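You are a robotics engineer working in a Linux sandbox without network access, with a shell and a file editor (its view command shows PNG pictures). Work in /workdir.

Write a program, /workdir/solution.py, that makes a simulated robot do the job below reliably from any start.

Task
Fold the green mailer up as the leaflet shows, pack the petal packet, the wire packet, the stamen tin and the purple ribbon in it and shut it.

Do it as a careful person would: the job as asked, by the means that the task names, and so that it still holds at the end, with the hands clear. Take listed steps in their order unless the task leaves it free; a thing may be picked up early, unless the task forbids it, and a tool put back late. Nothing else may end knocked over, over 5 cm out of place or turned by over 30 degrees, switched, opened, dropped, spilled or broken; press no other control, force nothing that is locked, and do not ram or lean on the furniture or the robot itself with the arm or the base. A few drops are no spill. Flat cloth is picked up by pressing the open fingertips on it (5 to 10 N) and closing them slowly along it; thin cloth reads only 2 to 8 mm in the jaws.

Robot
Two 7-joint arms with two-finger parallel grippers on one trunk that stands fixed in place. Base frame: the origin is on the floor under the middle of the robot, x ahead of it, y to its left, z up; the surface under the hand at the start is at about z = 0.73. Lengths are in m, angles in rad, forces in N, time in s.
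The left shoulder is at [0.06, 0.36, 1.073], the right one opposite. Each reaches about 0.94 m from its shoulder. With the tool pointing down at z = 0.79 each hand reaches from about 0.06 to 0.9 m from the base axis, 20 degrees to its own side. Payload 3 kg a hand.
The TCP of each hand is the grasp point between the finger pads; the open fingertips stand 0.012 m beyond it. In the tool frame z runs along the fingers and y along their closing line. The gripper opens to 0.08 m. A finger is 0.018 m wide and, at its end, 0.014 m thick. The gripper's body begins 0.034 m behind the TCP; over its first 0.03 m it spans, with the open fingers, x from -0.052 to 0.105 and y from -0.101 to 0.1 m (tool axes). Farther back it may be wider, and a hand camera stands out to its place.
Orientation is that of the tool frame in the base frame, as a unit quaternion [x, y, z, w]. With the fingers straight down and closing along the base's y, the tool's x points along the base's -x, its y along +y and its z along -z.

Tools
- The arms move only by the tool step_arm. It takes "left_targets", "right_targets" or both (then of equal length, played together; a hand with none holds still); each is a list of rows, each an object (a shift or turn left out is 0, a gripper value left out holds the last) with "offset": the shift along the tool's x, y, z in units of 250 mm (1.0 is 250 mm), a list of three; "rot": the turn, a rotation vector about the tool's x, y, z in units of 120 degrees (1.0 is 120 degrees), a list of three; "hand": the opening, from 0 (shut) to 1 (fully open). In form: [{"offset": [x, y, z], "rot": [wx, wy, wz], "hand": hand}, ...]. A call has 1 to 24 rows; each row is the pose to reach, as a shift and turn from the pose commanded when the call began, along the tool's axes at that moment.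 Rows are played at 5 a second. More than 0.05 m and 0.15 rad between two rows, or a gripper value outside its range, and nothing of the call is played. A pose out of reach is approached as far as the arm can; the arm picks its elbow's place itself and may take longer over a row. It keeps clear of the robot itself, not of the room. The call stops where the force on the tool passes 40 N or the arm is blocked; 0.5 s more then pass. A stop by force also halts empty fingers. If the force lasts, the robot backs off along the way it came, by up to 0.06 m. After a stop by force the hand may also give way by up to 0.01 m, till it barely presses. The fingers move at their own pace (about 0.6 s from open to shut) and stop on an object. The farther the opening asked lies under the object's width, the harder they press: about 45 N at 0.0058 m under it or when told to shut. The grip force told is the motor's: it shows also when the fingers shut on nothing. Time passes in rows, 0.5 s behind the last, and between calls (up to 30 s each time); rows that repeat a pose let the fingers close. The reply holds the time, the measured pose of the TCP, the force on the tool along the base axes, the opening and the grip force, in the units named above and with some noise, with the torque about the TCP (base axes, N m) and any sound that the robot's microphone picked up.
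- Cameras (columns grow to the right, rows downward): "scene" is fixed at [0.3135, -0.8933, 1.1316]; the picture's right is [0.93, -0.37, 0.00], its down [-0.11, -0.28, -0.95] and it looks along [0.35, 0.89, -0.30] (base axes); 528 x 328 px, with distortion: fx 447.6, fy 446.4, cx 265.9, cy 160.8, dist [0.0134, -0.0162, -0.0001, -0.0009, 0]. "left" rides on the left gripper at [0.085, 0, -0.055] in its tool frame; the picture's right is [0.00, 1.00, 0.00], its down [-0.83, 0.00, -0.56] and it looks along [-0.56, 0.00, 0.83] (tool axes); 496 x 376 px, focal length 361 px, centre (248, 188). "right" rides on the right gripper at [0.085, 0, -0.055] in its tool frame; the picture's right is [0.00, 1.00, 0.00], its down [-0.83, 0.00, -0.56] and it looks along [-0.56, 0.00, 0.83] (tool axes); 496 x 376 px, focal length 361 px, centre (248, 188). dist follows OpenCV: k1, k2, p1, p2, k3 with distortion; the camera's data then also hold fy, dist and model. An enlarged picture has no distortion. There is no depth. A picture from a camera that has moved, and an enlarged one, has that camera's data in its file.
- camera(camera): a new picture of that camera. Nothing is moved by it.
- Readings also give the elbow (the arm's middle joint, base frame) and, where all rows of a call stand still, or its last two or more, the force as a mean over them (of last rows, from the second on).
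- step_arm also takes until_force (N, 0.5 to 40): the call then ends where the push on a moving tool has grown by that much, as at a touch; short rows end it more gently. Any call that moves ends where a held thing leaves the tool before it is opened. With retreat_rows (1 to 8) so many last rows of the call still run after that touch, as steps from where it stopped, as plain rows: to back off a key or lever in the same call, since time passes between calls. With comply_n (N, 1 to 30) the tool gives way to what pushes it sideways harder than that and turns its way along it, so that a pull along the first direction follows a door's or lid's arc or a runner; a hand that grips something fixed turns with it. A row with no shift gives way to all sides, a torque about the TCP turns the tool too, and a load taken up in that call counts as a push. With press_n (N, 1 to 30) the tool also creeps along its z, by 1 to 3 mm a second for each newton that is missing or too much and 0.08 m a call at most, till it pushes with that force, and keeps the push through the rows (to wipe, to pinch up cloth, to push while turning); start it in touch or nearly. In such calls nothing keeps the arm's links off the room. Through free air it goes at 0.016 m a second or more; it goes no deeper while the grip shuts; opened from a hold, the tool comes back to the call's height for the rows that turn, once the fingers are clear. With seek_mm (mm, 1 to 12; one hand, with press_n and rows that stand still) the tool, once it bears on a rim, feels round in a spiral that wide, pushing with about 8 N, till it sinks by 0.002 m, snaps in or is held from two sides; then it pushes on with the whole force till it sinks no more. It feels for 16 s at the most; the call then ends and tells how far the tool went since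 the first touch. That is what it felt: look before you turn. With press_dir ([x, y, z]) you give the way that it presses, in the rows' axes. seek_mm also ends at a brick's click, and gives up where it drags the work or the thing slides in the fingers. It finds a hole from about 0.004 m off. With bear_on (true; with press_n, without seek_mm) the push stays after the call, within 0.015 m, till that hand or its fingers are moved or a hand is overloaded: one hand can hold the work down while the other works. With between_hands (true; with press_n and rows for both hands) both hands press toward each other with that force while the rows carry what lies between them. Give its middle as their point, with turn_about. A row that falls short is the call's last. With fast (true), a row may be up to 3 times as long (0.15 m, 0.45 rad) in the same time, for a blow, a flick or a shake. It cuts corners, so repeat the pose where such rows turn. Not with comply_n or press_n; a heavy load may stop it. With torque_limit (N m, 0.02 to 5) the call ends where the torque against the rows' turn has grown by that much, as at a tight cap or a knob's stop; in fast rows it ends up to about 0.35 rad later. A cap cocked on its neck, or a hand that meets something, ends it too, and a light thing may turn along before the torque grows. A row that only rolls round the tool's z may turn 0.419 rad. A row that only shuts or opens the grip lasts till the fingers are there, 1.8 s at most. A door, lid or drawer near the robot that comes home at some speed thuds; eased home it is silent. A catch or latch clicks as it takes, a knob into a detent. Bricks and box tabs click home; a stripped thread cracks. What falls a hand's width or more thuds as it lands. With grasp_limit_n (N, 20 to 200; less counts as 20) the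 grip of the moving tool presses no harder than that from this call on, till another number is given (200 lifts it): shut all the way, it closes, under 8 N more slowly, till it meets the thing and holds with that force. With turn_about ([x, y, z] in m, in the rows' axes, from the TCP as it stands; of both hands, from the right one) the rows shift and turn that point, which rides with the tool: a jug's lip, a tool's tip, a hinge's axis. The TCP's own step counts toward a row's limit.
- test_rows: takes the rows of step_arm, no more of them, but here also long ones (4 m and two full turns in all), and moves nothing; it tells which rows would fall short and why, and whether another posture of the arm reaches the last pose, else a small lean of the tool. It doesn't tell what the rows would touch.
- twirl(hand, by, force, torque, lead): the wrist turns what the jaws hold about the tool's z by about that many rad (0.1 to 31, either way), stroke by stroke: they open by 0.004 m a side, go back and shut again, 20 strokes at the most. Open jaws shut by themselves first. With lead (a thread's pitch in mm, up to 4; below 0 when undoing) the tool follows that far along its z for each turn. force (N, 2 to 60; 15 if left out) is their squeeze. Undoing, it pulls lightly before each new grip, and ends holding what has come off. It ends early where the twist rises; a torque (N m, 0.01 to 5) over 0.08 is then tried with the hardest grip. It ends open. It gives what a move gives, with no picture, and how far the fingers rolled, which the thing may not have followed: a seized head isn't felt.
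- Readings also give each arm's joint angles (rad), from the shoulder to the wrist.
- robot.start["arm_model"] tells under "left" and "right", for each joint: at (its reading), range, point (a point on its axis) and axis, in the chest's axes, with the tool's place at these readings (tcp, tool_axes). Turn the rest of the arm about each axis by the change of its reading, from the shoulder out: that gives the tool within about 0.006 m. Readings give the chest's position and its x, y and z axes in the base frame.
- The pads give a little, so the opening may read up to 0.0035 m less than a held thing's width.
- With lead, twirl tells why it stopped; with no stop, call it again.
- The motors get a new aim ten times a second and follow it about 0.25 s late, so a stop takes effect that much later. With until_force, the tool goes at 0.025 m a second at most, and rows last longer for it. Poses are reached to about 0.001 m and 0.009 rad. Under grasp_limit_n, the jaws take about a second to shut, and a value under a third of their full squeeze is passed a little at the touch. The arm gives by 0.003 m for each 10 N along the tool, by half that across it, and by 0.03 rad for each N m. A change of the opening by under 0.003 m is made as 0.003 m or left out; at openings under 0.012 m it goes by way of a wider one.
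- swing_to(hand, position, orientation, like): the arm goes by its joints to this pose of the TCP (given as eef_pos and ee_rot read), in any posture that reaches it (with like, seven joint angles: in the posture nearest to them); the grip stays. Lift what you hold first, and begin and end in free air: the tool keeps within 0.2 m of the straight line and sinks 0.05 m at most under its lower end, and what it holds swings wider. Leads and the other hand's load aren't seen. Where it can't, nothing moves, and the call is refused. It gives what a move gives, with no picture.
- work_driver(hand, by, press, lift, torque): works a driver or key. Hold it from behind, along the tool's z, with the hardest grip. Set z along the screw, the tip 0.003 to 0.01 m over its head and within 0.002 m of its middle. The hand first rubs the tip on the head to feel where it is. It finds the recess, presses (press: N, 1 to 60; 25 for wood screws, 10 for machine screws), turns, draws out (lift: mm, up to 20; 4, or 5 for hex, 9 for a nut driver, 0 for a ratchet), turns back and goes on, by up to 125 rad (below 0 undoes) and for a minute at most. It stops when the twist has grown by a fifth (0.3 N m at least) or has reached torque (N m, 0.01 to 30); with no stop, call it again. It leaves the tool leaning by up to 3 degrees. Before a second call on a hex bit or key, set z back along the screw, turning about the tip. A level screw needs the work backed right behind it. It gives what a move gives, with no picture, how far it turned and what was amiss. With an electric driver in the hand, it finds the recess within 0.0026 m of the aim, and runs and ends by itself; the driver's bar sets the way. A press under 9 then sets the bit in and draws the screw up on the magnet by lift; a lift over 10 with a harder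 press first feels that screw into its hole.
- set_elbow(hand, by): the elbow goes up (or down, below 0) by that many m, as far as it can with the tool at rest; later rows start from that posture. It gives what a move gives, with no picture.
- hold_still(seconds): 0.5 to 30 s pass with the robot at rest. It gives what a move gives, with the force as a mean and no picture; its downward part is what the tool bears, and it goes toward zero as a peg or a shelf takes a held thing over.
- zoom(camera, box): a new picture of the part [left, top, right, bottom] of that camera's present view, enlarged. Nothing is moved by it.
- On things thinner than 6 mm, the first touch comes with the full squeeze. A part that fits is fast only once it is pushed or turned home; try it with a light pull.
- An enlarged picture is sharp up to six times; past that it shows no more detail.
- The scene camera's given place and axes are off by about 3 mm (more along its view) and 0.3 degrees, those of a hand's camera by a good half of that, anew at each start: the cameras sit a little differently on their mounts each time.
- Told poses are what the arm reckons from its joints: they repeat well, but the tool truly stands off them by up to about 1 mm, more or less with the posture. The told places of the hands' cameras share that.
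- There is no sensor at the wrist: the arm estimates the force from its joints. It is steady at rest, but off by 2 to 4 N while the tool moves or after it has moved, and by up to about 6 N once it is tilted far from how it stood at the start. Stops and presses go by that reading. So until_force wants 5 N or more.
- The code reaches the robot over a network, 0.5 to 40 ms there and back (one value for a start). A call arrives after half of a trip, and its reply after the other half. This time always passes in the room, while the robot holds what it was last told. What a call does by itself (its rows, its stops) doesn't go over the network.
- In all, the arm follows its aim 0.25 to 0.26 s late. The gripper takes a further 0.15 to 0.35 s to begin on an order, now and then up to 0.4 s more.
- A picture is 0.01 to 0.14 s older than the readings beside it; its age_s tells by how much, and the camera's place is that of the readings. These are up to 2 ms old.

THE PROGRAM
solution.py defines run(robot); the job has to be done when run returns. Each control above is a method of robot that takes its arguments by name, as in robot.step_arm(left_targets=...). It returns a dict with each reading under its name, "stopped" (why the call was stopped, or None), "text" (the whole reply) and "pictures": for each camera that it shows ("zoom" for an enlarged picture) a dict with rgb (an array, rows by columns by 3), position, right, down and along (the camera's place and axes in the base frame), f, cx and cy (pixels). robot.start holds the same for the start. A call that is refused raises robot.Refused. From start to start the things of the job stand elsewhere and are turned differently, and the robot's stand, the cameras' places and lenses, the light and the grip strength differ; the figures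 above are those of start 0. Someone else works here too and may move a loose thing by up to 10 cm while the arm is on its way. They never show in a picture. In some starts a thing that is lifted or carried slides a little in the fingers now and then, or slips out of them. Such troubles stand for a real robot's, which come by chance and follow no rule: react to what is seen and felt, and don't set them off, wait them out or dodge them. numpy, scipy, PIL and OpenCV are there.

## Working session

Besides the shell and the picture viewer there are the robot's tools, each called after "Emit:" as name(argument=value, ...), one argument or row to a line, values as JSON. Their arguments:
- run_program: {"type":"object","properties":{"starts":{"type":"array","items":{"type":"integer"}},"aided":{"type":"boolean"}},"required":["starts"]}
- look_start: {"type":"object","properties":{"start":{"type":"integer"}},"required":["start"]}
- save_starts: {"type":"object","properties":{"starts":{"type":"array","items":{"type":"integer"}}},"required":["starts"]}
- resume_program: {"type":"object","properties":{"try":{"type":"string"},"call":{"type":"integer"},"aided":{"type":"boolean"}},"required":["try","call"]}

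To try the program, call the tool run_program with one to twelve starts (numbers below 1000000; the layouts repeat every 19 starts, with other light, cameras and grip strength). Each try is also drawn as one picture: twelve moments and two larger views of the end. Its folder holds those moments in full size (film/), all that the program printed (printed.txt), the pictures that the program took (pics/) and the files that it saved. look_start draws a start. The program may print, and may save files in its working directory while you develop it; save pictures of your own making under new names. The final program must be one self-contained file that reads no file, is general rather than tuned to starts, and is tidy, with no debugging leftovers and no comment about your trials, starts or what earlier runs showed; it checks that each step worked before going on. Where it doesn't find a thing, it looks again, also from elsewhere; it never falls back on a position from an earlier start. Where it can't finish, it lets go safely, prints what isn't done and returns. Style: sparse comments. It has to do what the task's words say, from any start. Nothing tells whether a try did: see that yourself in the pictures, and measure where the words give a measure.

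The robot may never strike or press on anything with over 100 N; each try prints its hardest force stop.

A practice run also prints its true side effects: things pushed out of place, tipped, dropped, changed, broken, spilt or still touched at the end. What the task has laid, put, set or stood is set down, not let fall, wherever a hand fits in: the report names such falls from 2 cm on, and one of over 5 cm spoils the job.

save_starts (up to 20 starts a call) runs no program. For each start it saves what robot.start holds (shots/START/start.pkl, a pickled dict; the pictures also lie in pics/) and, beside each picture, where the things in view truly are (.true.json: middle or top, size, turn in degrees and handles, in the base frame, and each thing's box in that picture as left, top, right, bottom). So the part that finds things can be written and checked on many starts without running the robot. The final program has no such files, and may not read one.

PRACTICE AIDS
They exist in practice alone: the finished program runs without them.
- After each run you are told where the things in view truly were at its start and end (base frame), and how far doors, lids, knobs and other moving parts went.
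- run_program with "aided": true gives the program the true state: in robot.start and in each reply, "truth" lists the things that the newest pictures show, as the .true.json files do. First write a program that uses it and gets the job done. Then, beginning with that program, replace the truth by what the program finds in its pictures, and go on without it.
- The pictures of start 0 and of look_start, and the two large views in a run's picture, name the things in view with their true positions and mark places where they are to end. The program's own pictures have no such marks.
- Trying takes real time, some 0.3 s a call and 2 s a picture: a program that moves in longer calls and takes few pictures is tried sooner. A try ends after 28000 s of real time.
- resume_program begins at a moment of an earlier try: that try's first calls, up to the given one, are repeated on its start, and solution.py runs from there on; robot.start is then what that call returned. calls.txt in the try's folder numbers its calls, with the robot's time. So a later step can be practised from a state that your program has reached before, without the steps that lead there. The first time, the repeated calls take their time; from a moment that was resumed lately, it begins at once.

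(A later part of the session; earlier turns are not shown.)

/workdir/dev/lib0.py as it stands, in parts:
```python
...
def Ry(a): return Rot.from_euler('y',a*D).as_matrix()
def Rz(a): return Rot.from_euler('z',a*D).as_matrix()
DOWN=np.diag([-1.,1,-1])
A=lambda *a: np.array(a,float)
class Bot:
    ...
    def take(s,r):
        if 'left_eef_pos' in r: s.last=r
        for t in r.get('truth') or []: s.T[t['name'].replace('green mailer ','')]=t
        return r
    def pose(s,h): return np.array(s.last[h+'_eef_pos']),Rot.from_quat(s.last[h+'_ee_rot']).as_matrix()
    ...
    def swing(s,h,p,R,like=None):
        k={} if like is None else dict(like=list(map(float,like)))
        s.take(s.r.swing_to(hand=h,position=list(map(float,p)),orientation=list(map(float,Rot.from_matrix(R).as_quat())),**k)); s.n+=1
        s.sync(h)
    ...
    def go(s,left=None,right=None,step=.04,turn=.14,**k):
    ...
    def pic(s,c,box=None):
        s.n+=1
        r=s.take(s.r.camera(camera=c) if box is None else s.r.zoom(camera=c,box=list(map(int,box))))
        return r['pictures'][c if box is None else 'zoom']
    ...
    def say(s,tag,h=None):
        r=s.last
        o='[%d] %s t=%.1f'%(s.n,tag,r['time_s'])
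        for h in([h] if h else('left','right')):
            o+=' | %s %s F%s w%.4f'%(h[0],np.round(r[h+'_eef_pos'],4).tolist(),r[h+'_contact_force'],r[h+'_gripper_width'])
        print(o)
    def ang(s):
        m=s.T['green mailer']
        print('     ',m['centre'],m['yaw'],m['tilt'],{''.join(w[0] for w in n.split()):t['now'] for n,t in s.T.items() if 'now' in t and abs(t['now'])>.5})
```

Emit:
run_program(
  starts=[13],
  aided=true,
)

```text
start 13: the program ran to its end; ended at 23 s after 23 calls; force stops 0; side effects: parcel is still touched; parcel right inner is still touched; picture: runs/006_start13/film.png
truly, at the start (base frame, m): green mailer middle [0.42, -0.12, 0.731], turned -90.0 degrees; petal packet middle [0.396, 0.345, 0.745], turned 83.0 degrees; green mailer inside top [0.424, -0.12, 0.733], turned -90.0 degrees; wire packet middle [0.481, 0.335, 0.744], turned 83.0 degrees; stamen tin middle [0.38, 0.206, 0.745], turned -7.0 degrees; purple ribbon middle [0.464, 0.196, 0.745], turned 173.0 degrees; parts board middle [0.429, 0.281, 0.733], turned -7.0 degrees; green mailer left inner wall middle [0.421, 0.069, 0.731], turned to 0.0 degrees (shut 90.0, open 0.0); green mailer left outer wall middle [0.42, 0.005, 0.731], turned to -0.0 degrees (shut 90.0, open 0.0); green mailer left front ear middle [0.336, -0.003, 0.731], turned to -0.0 degrees (shut 90.0, open 0.0); green mailer front wall middle [0.335, -0.12, 0.731], turned to 0.0 degrees (shut 90.0, open 0.0); green mailer left wall top middle [0.421, 0.037, 0.731], turned to 0.0 degrees (shut 90.0, open 0.0); green mailer left back ear middle [0.505, -0.003, 0.731], turned to 0.0 degrees (shut 90.0, open 0.0); green mailer back wall middle [0.505, -0.121, 0.731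], turned to -0.0 degrees (shut 90.0, open 0.0); green mailer right outer wall middle [0.419, -0.245, 0.731], turned to -0.0 degrees (shut 90.0, open 0.0); green mailer right front ear middle [0.335, -0.237, 0.731], turned to -0.0 degrees (shut 90.0, open 0.0)
truly, at the end (base frame, m): green mailer middle [0.42, -0.12, 0.731], turned -90.0 degrees; petal packet middle [0.396, 0.345, 0.745], turned 83.0 degrees; wire packet middle [0.481, 0.335, 0.744], turned 83.0 degrees; stamen tin middle [0.38, 0.206, 0.745], turned -7.0 degrees; purple ribbon middle [0.464, 0.196, 0.745], turned 173.0 degrees; green mailer right inner wall middle [0.419, -0.308, 0.74], turned to 7.3 degrees (shut 90.0, open 0.0); green mailer right wall top middle [0.419, -0.277, 0.732], turned to 7.4 degrees (shut 90.0, open 0.0); green mailer back wall middle [0.506, -0.12, 0.732], turned to 0.0 degrees (shut 90.0, open 0.0); green mailer front wall middle [0.335, -0.119, 0.732], turned to 0.1 degrees (shut 90.0, open 0.0); green mailer right outer wall middle [0.42, -0.245, 0.732], turned to 0.4 degrees (shut 90.0, open 0.0); green mailer left back ear middle [0.505, -0.003, 0.732], turned to 0.0 degrees (shut 90.0, open 0.0); green mailer right back ear middle [0.504, -0.237, 0.732], turned to 0.0 degrees (shut 90.0, open 0.0); green mailer right front ear middle [0.335, -0.237, 0.732], turned to 0.0 degrees (shut 90.0, open 0.0); green mailer left inner wall middle [0.421, 0.069, 0.732], turned to -0.0 degrees (shut 90.0, open 0.0); green mailer lid middle [0.59, -0.121, 0.732], turned to 0.0 degrees (shut 90.0, open 0.0); green mailer left lid wing middle [0.591, -0.015, 0.732], turned to 0.0 degrees (shut 90.0, open 0.0)
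truly, parts that move: green mailer left inner wall turns from 90 (shut) to 0 (open) degrees: 0 at the start, 0 to 0 on the way, -0 at the end; green mailer left outer wall turns from 90 (shut) to 0 (open) degrees: -0 at the start, -0 to -0 on the way, 0 at the end; green mailer left front ear turns from 90 (shut) to 0 (open) degrees: -0 at the start, -0 to -0 on the way, 0 at the end; green mailer front wall turns from 90 (shut) to 0 (open) degrees: 0 at the start, 0 to 0.1 on the way, 0.1 at the end; green mailer left wall top turns from 90 (shut) to 0 (open) degrees: 0 at the start, 0 to 0 on the way, -0 at the end; green mailer left back ear turns from 90 (shut) to 0 (open) degrees: 0 at the start, 0 to 0 on the way, 0 at the end; green mailer back wall turns from 90 (shut) to 0 (open) degrees: -0 at the start, -0 to -0 on the way, 0 at the end; green mailer right outer wall turns from 90 (shut) to 0 (open) degrees: -0 at the start, -0 to 0.5 on the way, 0.4 at the end
 9.03]
left_still pressing with: 10
left_wrist_torque: [0.19, 0.06, 0.17]
left_gripper_width: 0.0
left_finger_force: 29.4
left_joint angles: [0.651, 0.667, 0.204, 2.086, -0.333, 0.417, -0.45]
left_elbow: [0.2561, 0.19, 1.2709]
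right_eef_pos: [0.42, -0.3904, 0.7601]
right_ee_rot: [-0.707, 0.708, -0.001, -0.001]
right_contact_force: [-1.4, -1.4, 2.8]
right_mean force: [-1.43, -1.4, 2.84]
right_wrist_torque: [0.12, -0.1, -0.04]
right_gripper_width: 0.0322
right_finger_force: 0.2
right_joint angles: [-0.297, 0.326, 0.089, 2.763, -0.52, 0.061, -1.262]
right_elbow: [0.233, -0.4049, 1.3459]
left joints allow a turn about the tool's z of: [3.665, -3.491]
chest position: [-0.0003, 0.0002, 1.0732]
chest axes: [[1.0, 0.0, 0.0002], [0.0, 1.0, -0.0001], [-0.0002, 0.0001, 1.0]]
STOP stopped in row 1 (right hand): the force on the tool changed by as much as was asked; the commanded pose now lies on the row's line, as far along as the tool got
[10] table t=14.6 | l [0.4214, -0.0798, 0.7452] F[-1.9, 1.5, 11.4] w0.0000 | r [0.4199, -0.3603, 0.7428] F[-0.1, -1.5, 0.8] w0.0000
[11] up t=15.4 | l [0.4214, -0.0798, 0.7452] F[-1.1, 0.6, 10.0] w0.0000 | r [0.4207, -0.3606, 0.744] F[-1.4, -0.4, 0.6] w0.0000
[12] in 0.235 t=16.1 | l [0.4214, -0.0799, 0.7452] F[-1.0, 1.0, 10.0] w0.0000 | r [0.4199, -0.3556, 0.7441] F[-0.3, 0.1, 0.0] w0.0000
[13] in 0.233 t=16.9 | l [0.4214, -0.0799, 0.7452] F[-1.3, 0.9, 10.3] w0.0000 | r [0.4198, -0.3532, 0.7442] F[-0.5, -1.4, -0.6] w0.0000
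[14] in 0.231 t=17.6 | l [0.4214, -0.0799, 0.7452] F[-1.4, 0.6, 9.6] w0.0000 | r [0.4199, -0.3512, 0.7446] F[-0.3, -0.9, -0.1] w0.0000
[15] in 0.229 t=18.3 | l [0.4214, -0.0799, 0.7452] F[-1.4, 1.0, 10.0] w0.0000 | r [0.4198, -0.3497, 0.7447] F[-1.0, -3.4, 0.0] w0.0000
[16] in 0.227 t=19.0 | l [0.4214, -0.0799, 0.7452] F[-1.4, 1.2, 10.3] w0.0000 | r [0.4198, -0.3495, 0.7447] F[-1.6, -7.1, 2.7] w0.0000
      [0.42, -0.121, 0.731] -90.0 0 {}
[18] lift 0.004 t=20.2 | l [0.4215, -0.0797, 0.7452] F[-0.9, 1.9, 10.0] w0.0000 | r [0.42, -0.3488, 0.7482] F[0.0, -7.2, 0.8] w0.0000
      [0.42, -0.12, 0.731] -90.0 0 {'riw': 1.6, 'rwt': 1.6}
[20] lift 0.008 t=21.4 | l [0.4215, -0.0796, 0.7452] F[-1.1, 2.0, 10.3] w0.0000 | r [0.4203, -0.348, 0.7519] F[0.9, -8.3, 1.5] w0.0000
      [0.42, -0.12, 0.731] -90.0 0 {'riw': 3.0, 'rwt': 3.1}
[22] lift 0.016 t=22.9 | l [0.4216, -0.0796, 0.7452] F[-0.4, 1.8, 9.7] w0.0000 | r [0.4202, -0.3462, 0.7604] F[0.5, -6.5, 2.2] w0.0000
      [0.42, -0.12, 0.731] -90.0 0 {'riw': 7.3, 'rwt': 7.4}
```

```bash
cd /workdir; cat $(ls -d runs/* | tail -1)/printed.txt; dev/sheet
```

```text
time_s: 5.0
left_eef_pos: [0.4208, -0.0794, 0.7598]
left_ee_rot: [0.706, 0.708, 0.004, 0.0]
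left_contact_force: [0.7, -1.9, -1.9]
left_wrist_torque: [0.21, 0.17, 0.13]
left_gripper_width: 0.0
left_finger_force: 29.2
left_joint angles: [0.641, 0.628, 0.218, 2.103, -0.319, 0.442, -0.459]
left_elbow: [0.251, 0.1959, 1.2809]
right_eef_pos: [0.4201, -0.3703, 0.76]
right_ee_rot: [0.001, 1.0, -0.004, 0.001]
right_contact_force: [0.6, -0.3, 0.4]
right_wrist_torque: [0.14, 0.01, -0.01]
right_gripper_width: 0.0322
right_finger_force: 0.0
right_joint angles: [0.061, 0.316, -0.044, 2.791, 0.162, 0.031, -0.141]
right_elbow: [0.237, -0.353, 1.3482]
left joints allow a turn about the tool's z of: [3.665, -3.491]
right joints allow a turn about the tool's z of: [2.967, -4.538]
chest position: [0.0001, -0.0, 1.0732]
chest axes: [[1.0, 0.0001, -0.0002], [-0.0001, 1.0, 0.0001], [0.0002, -0.0001, 1.0]] []
time_s: 9.7
left_eef_pos: [0.4213, -0.0797, 0.7452]
left_ee_rot: [0.706, 0.708, 0.004, 0.001]
left_contact_force: [-1.7, 1.4, 10.4]
left_mean force: [-1.33, 1.09, 9.03]
left_still pressing with: 10
left_wrist_torque: [0.19, 0.06, 0.17]
left_gripper_width: 0.0
left_finger_force: 29.4
left_joint angles: [0.651, 0.667, 0.204, 2.086, -0.333, 0.417, -0.45]
left_elbow: [0.2561, 0.19, 1.2709]
right_eef_pos: [0.42, -0.3904, 0.7601]
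right_ee_rot: [-0.707, 0.708, -0.001, -0.001]
right_contact_force: [-1.4, -1.4, 2.8]
right_mean force: [-1.43, -1.4, 2.84]
right_wrist_torque: [0.12, -0.1, -0.04]
right_gripper_width: 0.0322
right_finger_force: 0.2
right_joint angles: [-0.297, 0.326, 0.089, 2.763, -0.52, 0.061, -1.262]
right_elbow: [0.233, -0.4049, 1.3459]
left joints allow a turn about the tool's z of: [3.665, -3.491]
chest position: [-0.0003, 0.0002, 1.0732]
chest axes: [[1.0, 0.0, 0.0002], [0.0, 1.0, -0.0001], [-0.0002, 0.0001, 1.0]]
STOP stopped in row 1 (right hand): the force on the tool changed by as much as was asked; the commanded pose now lies on the row's line, as far along as the tool got
[10] table t=14.6 | l [0.4214, -0.0798, 0.7452] F[-1.9, 1.5, 11.4] w0.0000 | r [0.4199, -0.3603, 0.7428] F[-0.1, -1.5, 0.8] w0.0000
[11] up t=15.4 | l [0.4214, -0.0798, 0.7452] F[-1.1, 0.6, 10.0] w0.0000 | r [0.4207, -0.3606, 0.744] F[-1.4, -0.4, 0.6] w0.0000
[12] in 0.235 t=16.1 | l [0.4214, -0.0799, 0.7452] F[-1.0, 1.0, 10.0] w0.0000 | r [0.4199, -0.3556, 0.7441] F[-0.3, 0.1, 0.0] w0.0000
[13] in 0.233 t=16.9 | l [0.4214, -0.0799, 0.7452] F[-1.3, 0.9, 10.3] w0.0000 | r [0.4198, -0.3532, 0.7442] F[-0.5, -1.4, -0.6] w0.0000
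[14] in 0.231 t=17.6 | l [0.4214, -0.0799, 0.7452] F[-1.4, 0.6, 9.6] w0.0000 | r [0.4199, -0.3512, 0.7446] F[-0.3, -0.9, -0.1] w0.0000
[15] in 0.229 t=18.3 | l [0.4214, -0.0799, 0.7452] F[-1.4, 1.0, 10.0] w0.0000 | r [0.4198, -0.3497, 0.7447] F[-1.0, -3.4, 0.0] w0.0000
[16] in 0.227 t=19.0 | l [0.4214, -0.0799, 0.7452] F[-1.4, 1.2, 10.3] w0.0000 | r [0.4198, -0.3495, 0.7447] F[-1.6, -7.1, 2.7] w0.0000
      [0.42, -0.121, 0.731] -90.0 0 {}
[18] lift 0.004 t=20.2 | l [0.4215, -0.0797, 0.7452] F[-0.9, 1.9, 10.0] w0.0000 | r [0.42, -0.3488, 0.7482] F[0.0, -7.2, 0.8] w0.0000
      [0.42, -0.12, 0.731] -90.0 0 {'riw': 1.6, 'rwt': 1.6}
[20] lift 0.008 t=21.4 | l [0.4215, -0.0796, 0.7452] F[-1.1, 2.0, 10.3] w0.0000 | r [0.4203, -0.348, 0.7519] F[0.9, -8.3, 1.5] w0.0000
      [0.42, -0.12, 0.731] -90.0 0 {'riw': 3.0, 'rwt': 3.1}
[22] lift 0.016 t=22.9 | l [0.4216, -0.0796, 0.7452] F[-0.4, 1.8, 9.7] w0.0000 | r [0.4202, -0.3462, 0.7604] F[0.5, -6.5, 2.2] w0.0000
      [0.42, -0.12, 0.731] -90.0 0 {'riw': 7.3, 'rwt': 7.4}
/workdir/runs/006_start13 6
```

View /tmp/s.png

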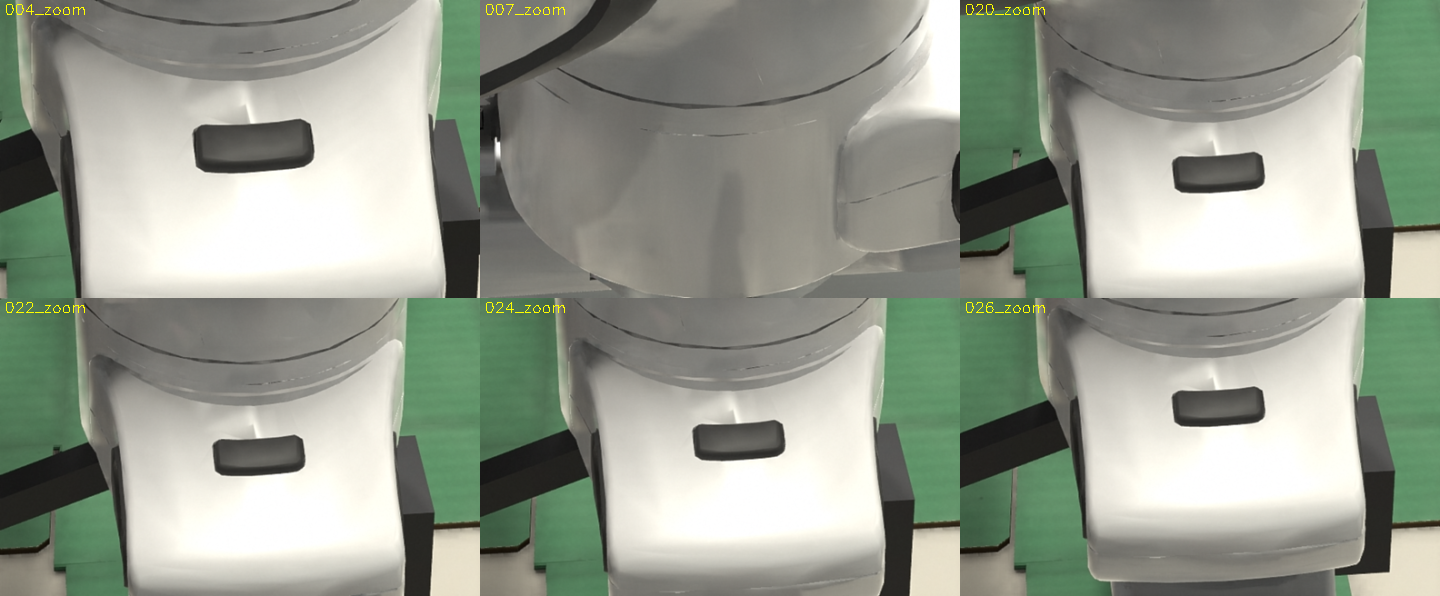

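```bash
cd /workdir; cat > dev/e2.py <<'E'
import time
def run(robot):
    t0=time.time()
    b=Bot(robot); C=A(.4198,-.1203,.73)
    b.swing('right',C+A(-.13,-.03,.12),DOWN)
    RL=Rz(180)@DOWN
    RL=Ry(25)@Rz(-179)@DOWN
    b.swing('left',C+A(0.04,.05,.12),RL)
    b.go(right=[(C+A(-.135,-.03,.0145),DOWN,0)],left=[(C+A(0.05,.05,.025),RL,0)])
    r=b.go(left=[(C+A(0.05,.05,.025),RL)]*5,press_n=12,bear_on=True); b.say('hold')
    b.pic('scene'); b.ang()
    hinge=-.0567; L=.058
    for u in [.127,.125,.123,.121]:
        b.go(right=[(C+A(-u,-.03,.0138),DOWN,0)]); b.say('in %.3f'%u,'right')
    def arc(a): return (C+A(hinge-L*np.cos(a*D)-.009+.0025,-.03,.0138+L*np.sin(a*D)*.8),DOWN)
    b.go(right=[arc(a) for a in(4,8,12,16,20,25,30)]); b.say('30','right'); b.ang()
    b.pic('scene'); b.ang()
    b.go(right=[(C+A(-.135,-.03,.035),DOWN)]); b.ang(); b.take(robot.hold_still(seconds=5)); b.ang()
    b.pic('scene'); b.ang()
    b.go(right=[(C+A(-.135,-.03,.0138),DOWN),(C+A(-.121,-.03,.0138),DOWN)]); b.ang()
    b.go(right=[arc(a) for a in(4,8,12,16,20,25,30)]); b.ang()
    for u in[-.095,-.08,-.066,-.058,-.05,-.042]:
        b.go(right=[(C+A(u,-.03,.04),DOWN)],step=.01); b.say('push %.3f'%u,'right'); b.ang()
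        b.go(right=[(C+A(-.125,-.03,.025),DOWN)],step=.02); b.ang()
    b.take(robot.hold_still(seconds=20)); b.ang()
    b.pic('scene'); b.ang(); print(time.time()-t0)
E
dev/mk dev/lib0.py dev/e2.py
```

```text
(no output)
```

Emit:
run_program(
  starts=[13],
  aided=true,
)

```text
start 13: the program ran to its end; ended at 63 s after 30 calls; force stops 0; side effects: parcel is still touched; picture: runs/007_start13/film.png
truly, at the start (base frame, m): green mailer middle [0.42, -0.12, 0.731], turned -90.0 degrees; petal packet middle [0.396, 0.345, 0.745], turned 83.0 degrees; green mailer inside top [0.424, -0.12, 0.733], turned -90.0 degrees; wire packet middle [0.481, 0.335, 0.744], turned 83.0 degrees; stamen tin middle [0.38, 0.206, 0.745], turned -7.0 degrees; purple ribbon middle [0.464, 0.196, 0.745], turned 173.0 degrees; parts board middle [0.429, 0.281, 0.733], turned -7.0 degrees; green mailer left inner wall middle [0.421, 0.069, 0.731], turned to 0.0 degrees (shut 90.0, open 0.0); green mailer left outer wall middle [0.42, 0.005, 0.731], turned to -0.0 degrees (shut 90.0, open 0.0); green mailer left front ear middle [0.336, -0.003, 0.731], turned to -0.0 degrees (shut 90.0, open 0.0); green mailer front wall middle [0.335, -0.12, 0.731], turned to 0.0 degrees (shut 90.0, open 0.0); green mailer left wall top middle [0.421, 0.037, 0.731], turned to 0.0 degrees (shut 90.0, open 0.0); green mailer left back ear middle [0.505, -0.003, 0.731], turned to 0.0 degrees (shut 90.0, open 0.0); green mailer back wall middle [0.505, -0.121, 0.731], turned to -0.0 degrees (shut 90.0, open 0.0); green mailer right outer wall middle [0.419, -0.245, 0.731], turned to -0.0 degrees (shut 90.0, open 0.0); green mailer right front ear middle [0.335,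 -0.237, 0.731], turned to -0.0 degrees (shut 90.0, open 0.0)
truly, at the end (base frame, m): green mailer middle [0.421, -0.122, 0.731], turned -89.0 degrees; petal packet middle [0.396, 0.345, 0.745], turned 83.0 degrees; green mailer inside top [0.425, -0.122, 0.733], turned -89.0 degrees; wire packet middle [0.481, 0.335, 0.744], turned 83.0 degrees; stamen tin middle [0.38, 0.206, 0.745], turned -7.0 degrees; purple ribbon middle [0.464, 0.196, 0.745], turned 173.0 degrees; green mailer front wall middle [0.335, -0.122, 0.732], turned to 1.2 degrees (shut 90.0, open 0.0); green mailer back wall middle [0.506, -0.121, 0.732], turned to 0.1 degrees (shut 90.0, open 0.0); green mailer left outer wall middle [0.419, 0.003, 0.732], turned to 0.0 degrees (shut 90.0, open 0.0); green mailer right front ear middle [0.338, -0.24, 0.732], turned to 0.0 degrees (shut 90.0, open 0.0); green mailer left wall top middle [0.419, 0.036, 0.732], turned to -0.0 degrees (shut 90.0, open 0.0); green mailer lid middle [0.59, -0.12, 0.732], turned to -0.0 degrees (shut 90.0, open 0.0); green mailer left lid wing middle [0.59, -0.014, 0.732], turned to -0.0 degrees (shut 90.0, open 0.0); green mailer left front ear middle [0.335, -0.005, 0.732], turned to 0.0 degrees (shut 90.0, open 0.0); green mailer left inner wall middle [0.419, 0.068, 0.732], turned to -0.0 degrees (shut 90.0, open 0.0); green mailer right outer wall middle [0.422, -0.247, 0.732], turned to 0.0 degrees (shut 90.0, open 0.0)
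truly, parts that move: green mailer left inner wall turns from 90 (shut) to 0 (open) degrees: 0 at the start, 0 to 0 on the way, -0 at the end; green mailer left outer wall turns from 90 (shut) to 0 (open) degrees: -0 at the start, -0 to -0 on the way, 0 at the end; green mailer left front ear turns from 90 (shut) to 0 (open) degrees: -0 at the start, -0 to -0 on the way, 0 at the end; green mailer front wall turns from 90 (shut) to 0 (open) degrees: 0 at the start, 0 to 1.3 on the way, 1.2 at the end; green mailer left wall top turns from 90 (shut) to 0 (open) degrees: 0 at the start, 0 to 0 on the way, -0 at the end; green mailer left back ear turns from 90 (shut) to 0 (open) degrees: 0 at the start, 0 to 0 on the way, 0 at the end; green mailer back wall turns from 90 (shut) to 0 (open) degrees: -0 at the start, -0 to 0.1 on the way, 0.1 at the end; green mailer right outer wall turns from 90 (shut) to 0 (open) degrees: -0 at the start, -0 to -0 on the way, 0 at the end
[4] hold t=9.9 | l [0.4656, -0.0704, 0.7476] F[2.6, 1.8, 12.0] w0.0000 | r [0.2842, -0.149, 0.7448] F[-1.7, -2.0, 3.3] w0.0000
      [0.42, -0.12, 0.731] -90.0 0 {}
[6] in 0.127 t=10.7 | r [0.2927, -0.1494, 0.7442] F[-1.9, -1.3, 1.1] w0.0000
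[7] in 0.125 t=11.4 | r [0.2945, -0.1497, 0.7444] F[-2.4, -1.0, 1.7] w0.0000
[8] in 0.123 t=12.1 | r [0.2965, -0.1488, 0.7446] F[-4.3, -2.0, 2.1] w0.0000
[9] in 0.121 t=12.8 | r [0.2971, -0.1492, 0.7434] F[-6.2, -3.0, 2.7] w0.0000
[10] 30 t=14.8 | r [0.306, -0.1496, 0.7671] F[-1.5, -0.9, -0.2] w0.0000
      [0.42, -0.121, 0.731] -90.0 0 {'fw': 1.2}
      [0.42, -0.121, 0.731] -90.0 0 {'fw': 1.2}
      [0.42, -0.121, 0.731] -90.0 0 {'fw': 1.2}
      [0.42, -0.121, 0.731] -90.0 0 {'fw': 1.2}
      [0.42, -0.121, 0.731] -90.0 0 {'fw': 1.2}
      [0.421, -0.121, 0.732] -90.0 0 {'fw': 1.0}
      [0.421, -0.121, 0.731] -90.0 0 {'fw': 1.3}
[16] push -0.095 t=24.9 | r [0.3245, -0.1501, 0.7707] F[0.1, -0.5, 1.6] w0.0000
      [0.421, -0.121, 0.731] -90.0 0 {'fw': 1.3}
      [0.421, -0.121, 0.731] -90.0 0 {'fw': 1.3}
[18] push -0.080 t=27.3 | r [0.3391, -0.1493, 0.7702] F[-3.5, -1.7, 0.1] w0.0000
      [0.421, -0.121, 0.731] -90.0 0 {'fw': 1.3}
      [0.421, -0.121, 0.731] -90.0 0 {'fw': 1.3}
[20] push -0.066 t=30.4 | r [0.3537, -0.15, 0.7708] F[-2.6, -1.5, 1.5] w0.0000
      [0.421, -0.121, 0.731] -90.0 0 {'fw': 1.3}
      [0.421, -0.121, 0.731] -89.0 0 {'fw': 1.3}
[22] push -0.058 t=33.6 | r [0.3611, -0.1493, 0.7703] F[-1.8, -1.6, 0.5] w0.0000
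      [0.421, -0.121, 0.731] -89.0 0 {'fw': 1.3}
      [0.421, -0.121, 0.731] -89.0 0 {'fw': 1.3}
[24] push -0.050 t=37.1 | r [0.3694, -0.1501, 0.7702] F[-0.9, -1.0, 1.1] w0.0000
      [0.421, -0.121, 0.731] -89.0 0 {'fw': 1.3}
      [0.421, -0.121, 0.731] -89.0 0 {'fw': 1.3}
[26] push -0.042 t=40.7 | r [0.3776, -0.1498, 0.77] F[-2.1, -0.9, 0.8] w0.0000
      [0.421, -0.121, 0.731] -89.0 0 {'fw': 1.3}
      [0.421, -0.121, 0.731] -89.0 0 {'fw': 1.3}
      [0.421, -0.122, 0.731] -89.0 0 {'fw': 1.2}
      [0.421, -0.122, 0.731] -89.0 0 {'fw': 1.2}
42.8742618560791
```

```bash
cd /workdir; dev/sheet . scene 3
```

```text
/workdir/runs/007_start13 5
```

View /tmp/s.png

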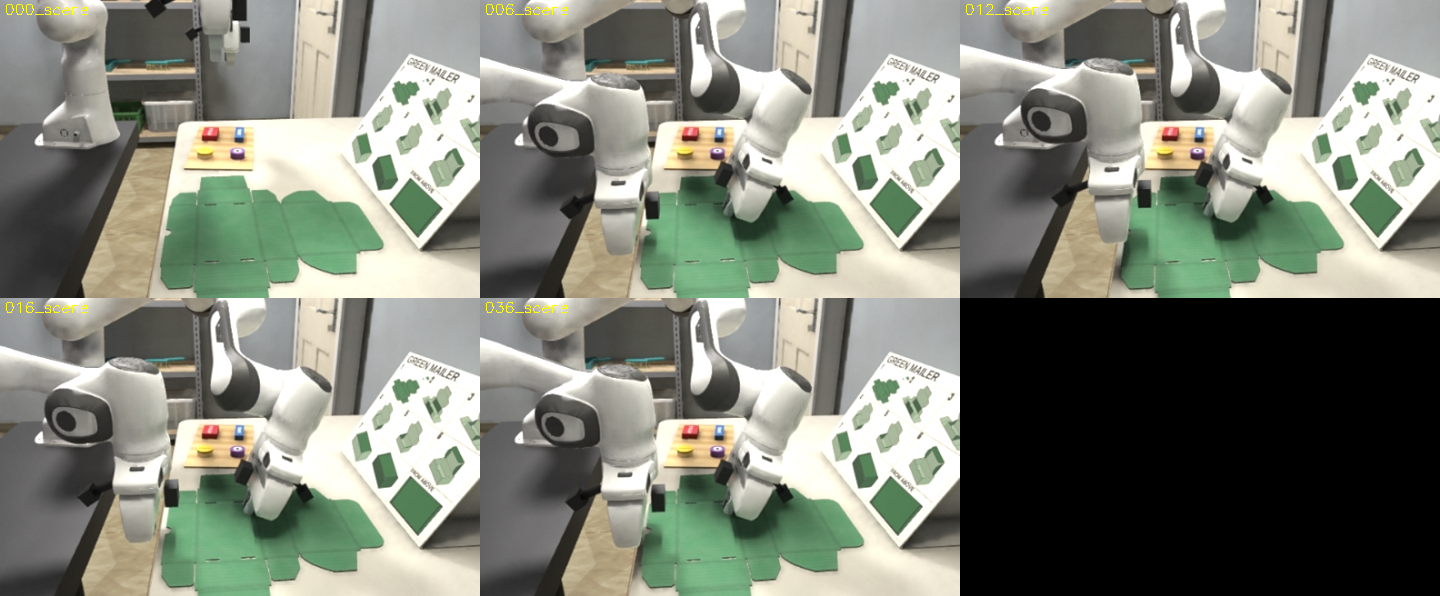

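```bash
cd /workdir; cat > dev/e2.py <<'E'
import time
def run(robot):
    t0=time.time()
    b=Bot(robot); C=A(.4198,-.1203,.73)
    b.swing('right',C+A(-.13,-.03,.12),DOWN)
    RL=Ry(25)@Rz(-179)@DOWN
    b.swing('left',C+A(0.04,-.02,.12),RL)
    b.go(right=[(C+A(-.135,-.03,.0145),DOWN,0)],left=[(C+A(0.05,-.02,.025),RL,1)])
    r=b.go(left=[(C+A(0.05,-.02,.025),RL)]*5,press_n=20,bear_on=True); b.say('hold')
    b.pic('scene')
    hinge=-.0567; L=.058
    for u in [.125,.123,.121,.119]:
        b.go(right=[(C+A(-u,-.03,.0132),DOWN,0)]); b.say('in %.3f'%u,'right')
    def arc(a): return (C+A(hinge-L*np.cos(a*D)-.009+.0045,-.03,.0132+L*np.sin(a*D)*.9),DOWN)
    for a in (4,8,12,16,20,25,30):
        b.go(right=[arc(a)]); b.say('%d'%a,'right'); b.ang()
    b.pic('scene')
    b.go(right=[(C+A(-.125,-.03,.035),DOWN)]); b.ang()
    b.go(right=[(C+A(-.125,-.03,.02),DOWN)])
    for u in[-.095,-.08,-.066,-.058,-.05,-.042]:
        b.go(right=[(C+A(-.1,-.03,.03),DOWN),(C+A(u,-.03,.044),DOWN)],step=.01); b.say('push %.3f'%u,'right'); b.ang()
        b.go(right=[(C+A(-.125,-.03,.025),DOWN)],step=.02); b.ang()
    b.take(robot.hold_still(seconds=20)); b.ang()
    b.pic('scene'); print(time.time()-t0)
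E
dev/mk dev/lib0.py dev/e2.py
```

```text
(no output)
```

Emit:
run_program(
  starts=[13],
  aided=true,
)

```text
start 13: the program ran to its end; ended at 59 s after 33 calls; force stops 0; side effects: parcel is still touched; picture: runs/008_start13/film.png
truly, at the start (base frame, m): green mailer middle [0.42, -0.12, 0.731], turned -90.0 degrees; petal packet middle [0.396, 0.345, 0.745], turned 83.0 degrees; green mailer inside top [0.424, -0.12, 0.733], turned -90.0 degrees; wire packet middle [0.481, 0.335, 0.744], turned 83.0 degrees; stamen tin middle [0.38, 0.206, 0.745], turned -7.0 degrees; purple ribbon middle [0.464, 0.196, 0.745], turned 173.0 degrees; parts board middle [0.429, 0.281, 0.733], turned -7.0 degrees; green mailer left inner wall middle [0.421, 0.069, 0.731], turned to 0.0 degrees (shut 90.0, open 0.0); green mailer left outer wall middle [0.42, 0.005, 0.731], turned to -0.0 degrees (shut 90.0, open 0.0); green mailer left front ear middle [0.336, -0.003, 0.731], turned to -0.0 degrees (shut 90.0, open 0.0); green mailer front wall middle [0.335, -0.12, 0.731], turned to 0.0 degrees (shut 90.0, open 0.0); green mailer left wall top middle [0.421, 0.037, 0.731], turned to 0.0 degrees (shut 90.0, open 0.0); green mailer left back ear middle [0.505, -0.003, 0.731], turned to 0.0 degrees (shut 90.0, open 0.0); green mailer back wall middle [0.505, -0.121, 0.731], turned to -0.0 degrees (shut 90.0, open 0.0); green mailer right outer wall middle [0.419, -0.245, 0.731], turned to -0.0 degrees (shut 90.0, open 0.0); green mailer right front ear middle [0.335, -0.237, 0.731], turned to -0.0 degrees (shut 90.0, open 0.0)
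truly, at the end (base frame, m): green mailer middle [0.419, -0.121, 0.731], turned -90.0 degrees; petal packet middle [0.396, 0.345, 0.745], turned 83.0 degrees; green mailer inside top [0.423, -0.121, 0.733], turned -90.0 degrees; wire packet middle [0.481, 0.335, 0.744], turned 83.0 degrees; stamen tin middle [0.38, 0.206, 0.745], turned -7.0 degrees; purple ribbon middle [0.464, 0.196, 0.745], turned 173.0 degrees; green mailer back wall middle [0.505, -0.122, 0.732], turned to 0.2 degrees (shut 90.0, open 0.0); green mailer front wall middle [0.334, -0.121, 0.732], turned to 0.5 degrees (shut 90.0, open 0.0); green mailer right back ear middle [0.503, -0.239, 0.732], turned to 0.0 degrees (shut 90.0, open 0.0); green mailer right front ear middle [0.335, -0.238, 0.732], turned to -0.0 degrees (shut 90.0, open 0.0); green mailer right outer wall middle [0.419, -0.246, 0.732], turned to 0.0 degrees (shut 90.0, open 0.0); green mailer lid middle [0.589, -0.122, 0.732], turned to -0.1 degrees (shut 90.0, open 0.0); green mailer right wall top middle [0.419, -0.279, 0.732], turned to -0.0 degrees (shut 90.0, open 0.0); green mailer right lid wing middle [0.589, -0.228, 0.732], turned to -0.0 degrees (shut 90.0, open 0.0); green mailer left outer wall middle [0.42, 0.004, 0.732], turned to 0.0 degrees (shut 90.0, open 0.0); green mailer left front ear middle [0.335, -0.004, 0.732], turned to -0.0 degrees (shut 90.0, open 0.0)
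truly, parts that move: green mailer left inner wall turns from 90 (shut) to 0 (open) degrees: 0 at the start, 0 to 0 on the way, 0 at the end; green mailer left outer wall turns from 90 (shut) to 0 (open) degrees: -0 at the start, -0 to -0 on the way, 0 at the end; green mailer left front ear turns from 90 (shut) to 0 (open) degrees: -0 at the start, -0 to -0 on the way, -0 at the end; green mailer front wall turns from 90 (shut) to 0 (open) degrees: 0 at the start, 0 to 4.7 on the way, 0.5 at the end; green mailer left wall top turns from 90 (shut) to 0 (open) degrees: 0 at the start, 0 to 0 on the way, 0 at the end; green mailer left back ear turns from 90 (shut) to 0 (open) degrees: 0 at the start, 0 to 0 on the way, 0 at the end; green mailer back wall turns from 90 (shut) to 0 (open) degrees: -0 at the start, -0 to 0.4 on the way, 0.2 at the end; green mailer right outer wall turns from 90 (shut) to 0 (open) degrees: -0 at the start, -0 to -0 on the way, 0 at the end
[4] hold t=9.5 | l [0.4663, -0.1409, 0.7474] F[3.1, 3.7, 19.6] w0.0800 | r [0.2842, -0.1492, 0.7447] F[-0.7, -1.5, 3.7] w0.0000
[6] in 0.125 t=10.2 | r [0.2941, -0.1497, 0.7432] F[-1.4, -0.3, 2.4] w0.0000
[7] in 0.123 t=11.0 | r [0.2962, -0.1489, 0.7432] F[-3.3, -0.7, 1.4] w0.0000
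[8] in 0.121 t=11.7 | r [0.2964, -0.1488, 0.7432] F[-7.8, -0.6, 2.3] w0.0000
[9] in 0.119 t=12.4 | r [0.2965, -0.1488, 0.7432] F[-14.2, -0.8, 3.7] w0.0000
[10] 4 t=13.1 | r [0.2969, -0.149, 0.7456] F[-12.8, -1.0, 0.3] w0.0000
      [0.42, -0.12, 0.732] -90.0 0 {'fw': 2.1}
[11] 8 t=13.9 | r [0.2971, -0.149, 0.7494] F[-12.7, -1.2, 0.9] w0.0000
      [0.42, -0.121, 0.732] -90.0 0 {'fw': 4.7}
[12] 12 t=14.6 | r [0.301, -0.1495, 0.7542] F[-0.3, -0.4, -0.2] w0.0000
      [0.42, -0.121, 0.731] -90.0 0 {}
[13] 16 t=15.3 | r [0.3025, -0.1494, 0.7579] F[0.3, -1.3, -0.3] w0.0000
      [0.42, -0.121, 0.731] -90.0 0 {}
[14] 20 t=16.1 | r [0.3038, -0.1491, 0.7615] F[-0.3, 0.2, -0.4] w0.0000
      [0.42, -0.121, 0.731] -90.0 0 {}
[15] 25 t=16.8 | r [0.3052, -0.1491, 0.766] F[-0.5, -1.3, -2.0] w0.0000
      [0.42, -0.121, 0.731] -90.0 0 {}
[16] 30 t=17.5 | r [0.3076, -0.149, 0.7694] F[-1.1, -0.3, -1.9] w0.0000
      [0.42, -0.121, 0.731] -90.0 0 {}
      [0.42, -0.121, 0.731] -90.0 0 {}
[20] push -0.095 t=20.5 | r [0.3243, -0.1496, 0.7742] F[-0.7, 0.5, 2.7] w0.0000
      [0.42, -0.121, 0.731] -90.0 0 {}
      [0.42, -0.121, 0.731] -90.0 0 {}
[22] push -0.080 t=23.1 | r [0.3394, -0.1497, 0.7743] F[-2.5, -0.6, -0.6] w0.0000
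      [0.42, -0.121, 0.731] -90.0 0 {}
      [0.42, -0.121, 0.731] -90.0 0 {}
[24] push -0.066 t=26.4 | r [0.353, -0.1491, 0.7737] F[-1.8, -0.9, -0.7] w0.0000
      [0.42, -0.121, 0.731] -90.0 0 {}
      [0.42, -0.121, 0.731] -90.0 0 {}
[26] push -0.058 t=29.8 | r [0.3551, -0.1496, 0.7722] F[-2.6, -2.8, 2.8] w0.0000
      [0.42, -0.121, 0.731] -90.0 0 {}
      [0.419, -0.121, 0.731] -90.0 0 {}
[28] push -0.050 t=33.5 | r [0.3545, -0.1499, 0.77] F[-0.3, -2.3, 0.4] w0.0000
      [0.419, -0.121, 0.731] -90.0 0 {}
      [0.419, -0.121, 0.731] -90.0 0 {}
[30] push -0.042 t=37.1 | r [0.354, -0.1498, 0.7676] F[-1.8, -1.6, 0.5] w0.0000
      [0.419, -0.121, 0.731] -90.0 0 {}
      [0.419, -0.121, 0.731] -90.0 0 {}
      [0.419, -0.121, 0.731] -90.0 0 {}
40.382991552352905
```

```bash
cd /workdir; cat > dev/e3.py <<'E'
import time
def run(robot):
    b=Bot(robot); C=A(.4198,-.1203,.73)
    b.swing('right',C+A(-.13,-.03,.12),DOWN)
    RL=Ry(35)@Rz(-179)@DOWN
    b.swing('left',C+A(0.06,-.02,.12),RL)
    b.go(right=[(C+A(-.135,-.03,.03),DOWN,0)],left=[(C+A(0.06,-.02,.025),RL,1)])
    r=b.go(left=[(C+A(0.06,-.02,.025),RL)]*5,press_n=20,bear_on=True)
    b.pic('scene')
    hinge=-.0567; L=.058
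    def trial(name,R,e,g,z,pre,top=10,n=2):
        # e: contact edge in the tool frame
        P=lambda u,zz: (C+A(u,-.03,zz)-R@e,R,g)
        b.go(right=[P(-.125,.03)]); b.go(right=[P(-.125,.03)]*3+[P(-.12,z)]*2); 
        b.go(right=[P(hinge-L+pre,z)]*2); f=b.last['right_contact_force']; p,Rm=b.pose('right'); q=p+Rm@e-C
        b.go(right=[P(hinge-L*np.cos(a*D)+pre,z+L*np.sin(a*D)) for a in np.linspace(0,top,n+1)[1:]])
        a1=b.T['front wall']['now']; f1=b.last['right_contact_force']; b.take(robot.hold_still(seconds=1)); a2=b.T['front wall']['now']
        b.go(right=[P(-.125,z+.01)]); a3=b.T['front wall']['now']
        print(name,'edge',np.round(q*1000,1),f,'->',a1,f1,a2,'released',a3)
        if a3>1: b.go(right=[P(-.125,.03),P(-.1,.03),P(-.1,.003),P(-.1,.003),P(-.1,.03)])
    ex=A(-.009,0,.012)
    trial('x z0',DOWN,ex,0,.0,.003)
    trial('x z-1',DOWN,ex,0,-.001,.003)
    trial('x lean in 8',Ry(8)@DOWN,ex,0,.0,.003)
    trial('x lean out 15 (overhang)',Ry(-15)@DOWN,ex,0,-.0,.003)
    Y=Rz(90)@DOWN
    trial('y out',Y,A(0,-.013,.012),0,0,.003)
    trial('y out lean in 5',Ry(5)@Y,A(0,-.013,.012),0,0,.003)
    trial('pad',Ry(-6)@Y,A(0,.04,.012),1,0.001,.003)
    trial('pad',Ry(-12)@Y,A(0,.04,.012),1,0.001,.003)
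    b.pic('right');b.pic('left')
E
dev/mk dev/lib0.py dev/e3.py
```

```text
(no output)
```

Emit:
run_program(
  starts=[13],
  aided=true,
)

```text
start 13: the program ran to its end; ended at 66 s after 56 calls; force stops 4, the hardest at 40 N; side effects: none; picture: runs/009_start13/film.png
truly, at the start (base frame, m): green mailer middle [0.42, -0.12, 0.731], turned -90.0 degrees; petal packet middle [0.396, 0.345, 0.745], turned 83.0 degrees; green mailer inside top [0.424, -0.12, 0.733], turned -90.0 degrees; wire packet middle [0.481, 0.335, 0.744], turned 83.0 degrees; stamen tin middle [0.38, 0.206, 0.745], turned -7.0 degrees; purple ribbon middle [0.464, 0.196, 0.745], turned 173.0 degrees; parts board middle [0.429, 0.281, 0.733], turned -7.0 degrees; green mailer left inner wall middle [0.421, 0.069, 0.731], turned to 0.0 degrees (shut 90.0, open 0.0); green mailer left outer wall middle [0.42, 0.005, 0.731], turned to -0.0 degrees (shut 90.0, open 0.0); green mailer left front ear middle [0.336, -0.003, 0.731], turned to -0.0 degrees (shut 90.0, open 0.0); green mailer front wall middle [0.335, -0.12, 0.731], turned to 0.0 degrees (shut 90.0, open 0.0); green mailer left wall top middle [0.421, 0.037, 0.731], turned to 0.0 degrees (shut 90.0, open 0.0); green mailer left back ear middle [0.505, -0.003, 0.731], turned to 0.0 degrees (shut 90.0, open 0.0); green mailer back wall middle [0.505, -0.121, 0.731], turned to -0.0 degrees (shut 90.0, open 0.0); green mailer right outer wall middle [0.419, -0.245, 0.731], turned to -0.0 degrees (shut 90.0, open 0.0); green mailer right front ear middle [0.335, -0.237, 0.731], turned to -0.0 degrees (shut 90.0, open 0.0)
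truly, at the end (base frame, m): green mailer middle [0.426, -0.121, 0.732], turned -90.0 degrees; petal packet middle [0.396, 0.345, 0.745], turned 83.0 degrees; green mailer inside top [0.43, -0.121, 0.733], turned -90.0 degrees; wire packet middle [0.481, 0.335, 0.744], turned 83.0 degrees; stamen tin middle [0.38, 0.206, 0.745], turned -7.0 degrees; purple ribbon middle [0.464, 0.196, 0.745], turned 173.0 degrees; green mailer front wall middle [0.341, -0.121, 0.732], turned to -0.1 degrees (shut 90.0, open 0.0); green mailer back wall middle [0.511, -0.12, 0.731], turned to 0.0 degrees (shut 90.0, open 0.0); green mailer right front ear middle [0.342, -0.239, 0.732], turned to 0.0 degrees (shut 90.0, open 0.0); green mailer right back ear middle [0.511, -0.238, 0.732], turned to 0.1 degrees (shut 90.0, open 0.0); green mailer right outer wall middle [0.427, -0.246, 0.732], turned to 0.2 degrees (shut 90.0, open 0.0); green mailer lid middle [0.595, -0.12, 0.731], turned to 0.0 degrees (shut 90.0, open 0.0); green mailer right wall top middle [0.427, -0.278, 0.732], turned to -0.0 degrees (shut 90.0, open 0.0); green mailer right lid wing middle [0.597, -0.225, 0.732], turned to 0.0 degrees (shut 90.0, open 0.0); green mailer left front ear middle [0.341, -0.004, 0.732], turned to 0.0 degrees (shut 90.0, open 0.0); green mailer left outer wall middle [0.425, 0.004, 0.732], turned to 0.1 degrees (shut 90.0, open 0.0)
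truly, parts that move: green mailer left inner wall turns from 90 (shut) to 0 (open) degrees: 0 at the start, 0 to 0 on the way, 0 at the end; green mailer left outer wall turns from 90 (shut) to 0 (open) degrees: -0 at the start, -0 to 0.2 on the way, 0.1 at the end; green mailer left front ear turns from 90 (shut) to 0 (open) degrees: -0 at the start, -0 to -0 on the way, 0 at the end; green mailer front wall turns from 90 (shut) to 0 (open) degrees: 0 at the start, -0.1 to 1.3 on the way, -0.1 at the end; green mailer left wall top turns from 90 (shut) to 0 (open) degrees: 0 at the start, 0 to 0 on the way, 0 at the end; green mailer left back ear turns from 90 (shut) to 0 (open) degrees: 0 at the start, 0 to 0 on the way, 0 at the end; green mailer back wall turns from 90 (shut) to 0 (open) degrees: -0 at the start, -0 to 2.8 on the way, 0 at the end; green mailer right outer wall turns from 90 (shut) to 0 (open) degrees: -0 at the start, -0 to 0.3 on the way, 0.2 at the end
x z0 edge [-1.147e+02 -2.920e+01  1.000e-01] [-9.9, -1.5, 2.2] -> 1.2 [-10.4, -1.9, -0.5] 1.3 released 1.3
STOP stopped in row 5 (right hand): the force on the tool passed its limit at 40 N (the readings are from after the stop); the commanded pose is now the measured one
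STOP stopped in row 2 (right hand): the force on the tool passed its limit at 40 N (the readings are from after the stop); the commanded pose is now the measured one
x z-1 edge [-114.4  -30.8    0. ] [0.5, -1.9, 1.9] -> -0.1 [-0.3, -2.2, 2.0] -0.1 released -0.1
x lean in 8 edge [-1.114e+02 -3.000e+01  1.000e-01] [-2.2, -1.6, 1.3] -> -0.1 [-2.3, -1.5, -0.1] -0.1 released -0.1
STOP stopped in row 2 (right hand): the force on the tool passed its limit at 40 N (the readings are from after the stop); the commanded pose is now the measured one
x lean out 15 (overhang) edge [-117.6  -30.1    2.1] [-1.0, -3.3, -0.3] -> -0.1 [-1.2, 0.0, -0.4] -0.1 released -0.1
y out edge [-1.13e+02 -2.99e+01 -1.00e-01] [-3.2, -0.7, 3.1] -> -0.1 [-1.9, 0.2, -0.8] -0.1 released -0.1
y out lean in 5 edge [-113.3  -29.     0.2] [-2.2, -2.1, 4.8] -> -0.1 [1.6, -1.4, -1.2] -0.1 released -0.1
pad edge [-113.4  -29.4    1.1] [-1.2, -0.7, 4.2] -> -0.1 [-1.7, -1.8, 0.3] -0.1 released -0.1
STOP stopped in row 5 (right hand): the force on the tool passed its limit at 40 N (the readings are from after the stop); the commanded pose is now the measured one
pad edge [-112.1  -30.9    2.6] [-3.2, -0.4, 3.0] -> -0.1 [0.8, -2.1, -0.7] -0.1 released -0.1
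```

```bash
cd /workdir; python3 - <<'E'
s=open('dev/e3.py').read()
s=s.replace("0.06,-.02","0.025,-.02").replace("Ry(35)","Ry(40)").replace("P(-.1,.003),P(-.1,.003),P(-.1,.03)])","(C+A(-.1,-.03,.03),DOWN,0),(C+A(-.1,-.03,.02),DOWN,0),(C+A(-.1,-.03,.015),DOWN,0),(C+A(-.1,-.03,.03),DOWN,0)],step=.02); print('flat',b.T['front wall']['now'],b.T['green mailer']['centre'])")
s=s.replace("    trial('x z-1',DOWN,ex,0,-.001,.003)\n","")
s=s.replace("P(-.125,.03)]*3+[P(-.12,z)]*2","P(-.125,.03)]*3+[P(-.12,.005)]+[P(-.12,z)]*2")
s=s.replace("Ry(-15)@DOWN,ex,0,-.0,.003)","Ry(-4)@DOWN,ex,0,.0006,.003)").replace("lean out 15 (overhang)","lean out 4").replace("Ry(-12)@Y,A(0,.04,.012),1,0.001","Ry(-12)@Y,A(0,.04,.012),1,0.0025")
open('dev/e3.py','w').write(s)
E
dev/mk dev/lib0.py dev/e3.py
```

```text
(no output)
```

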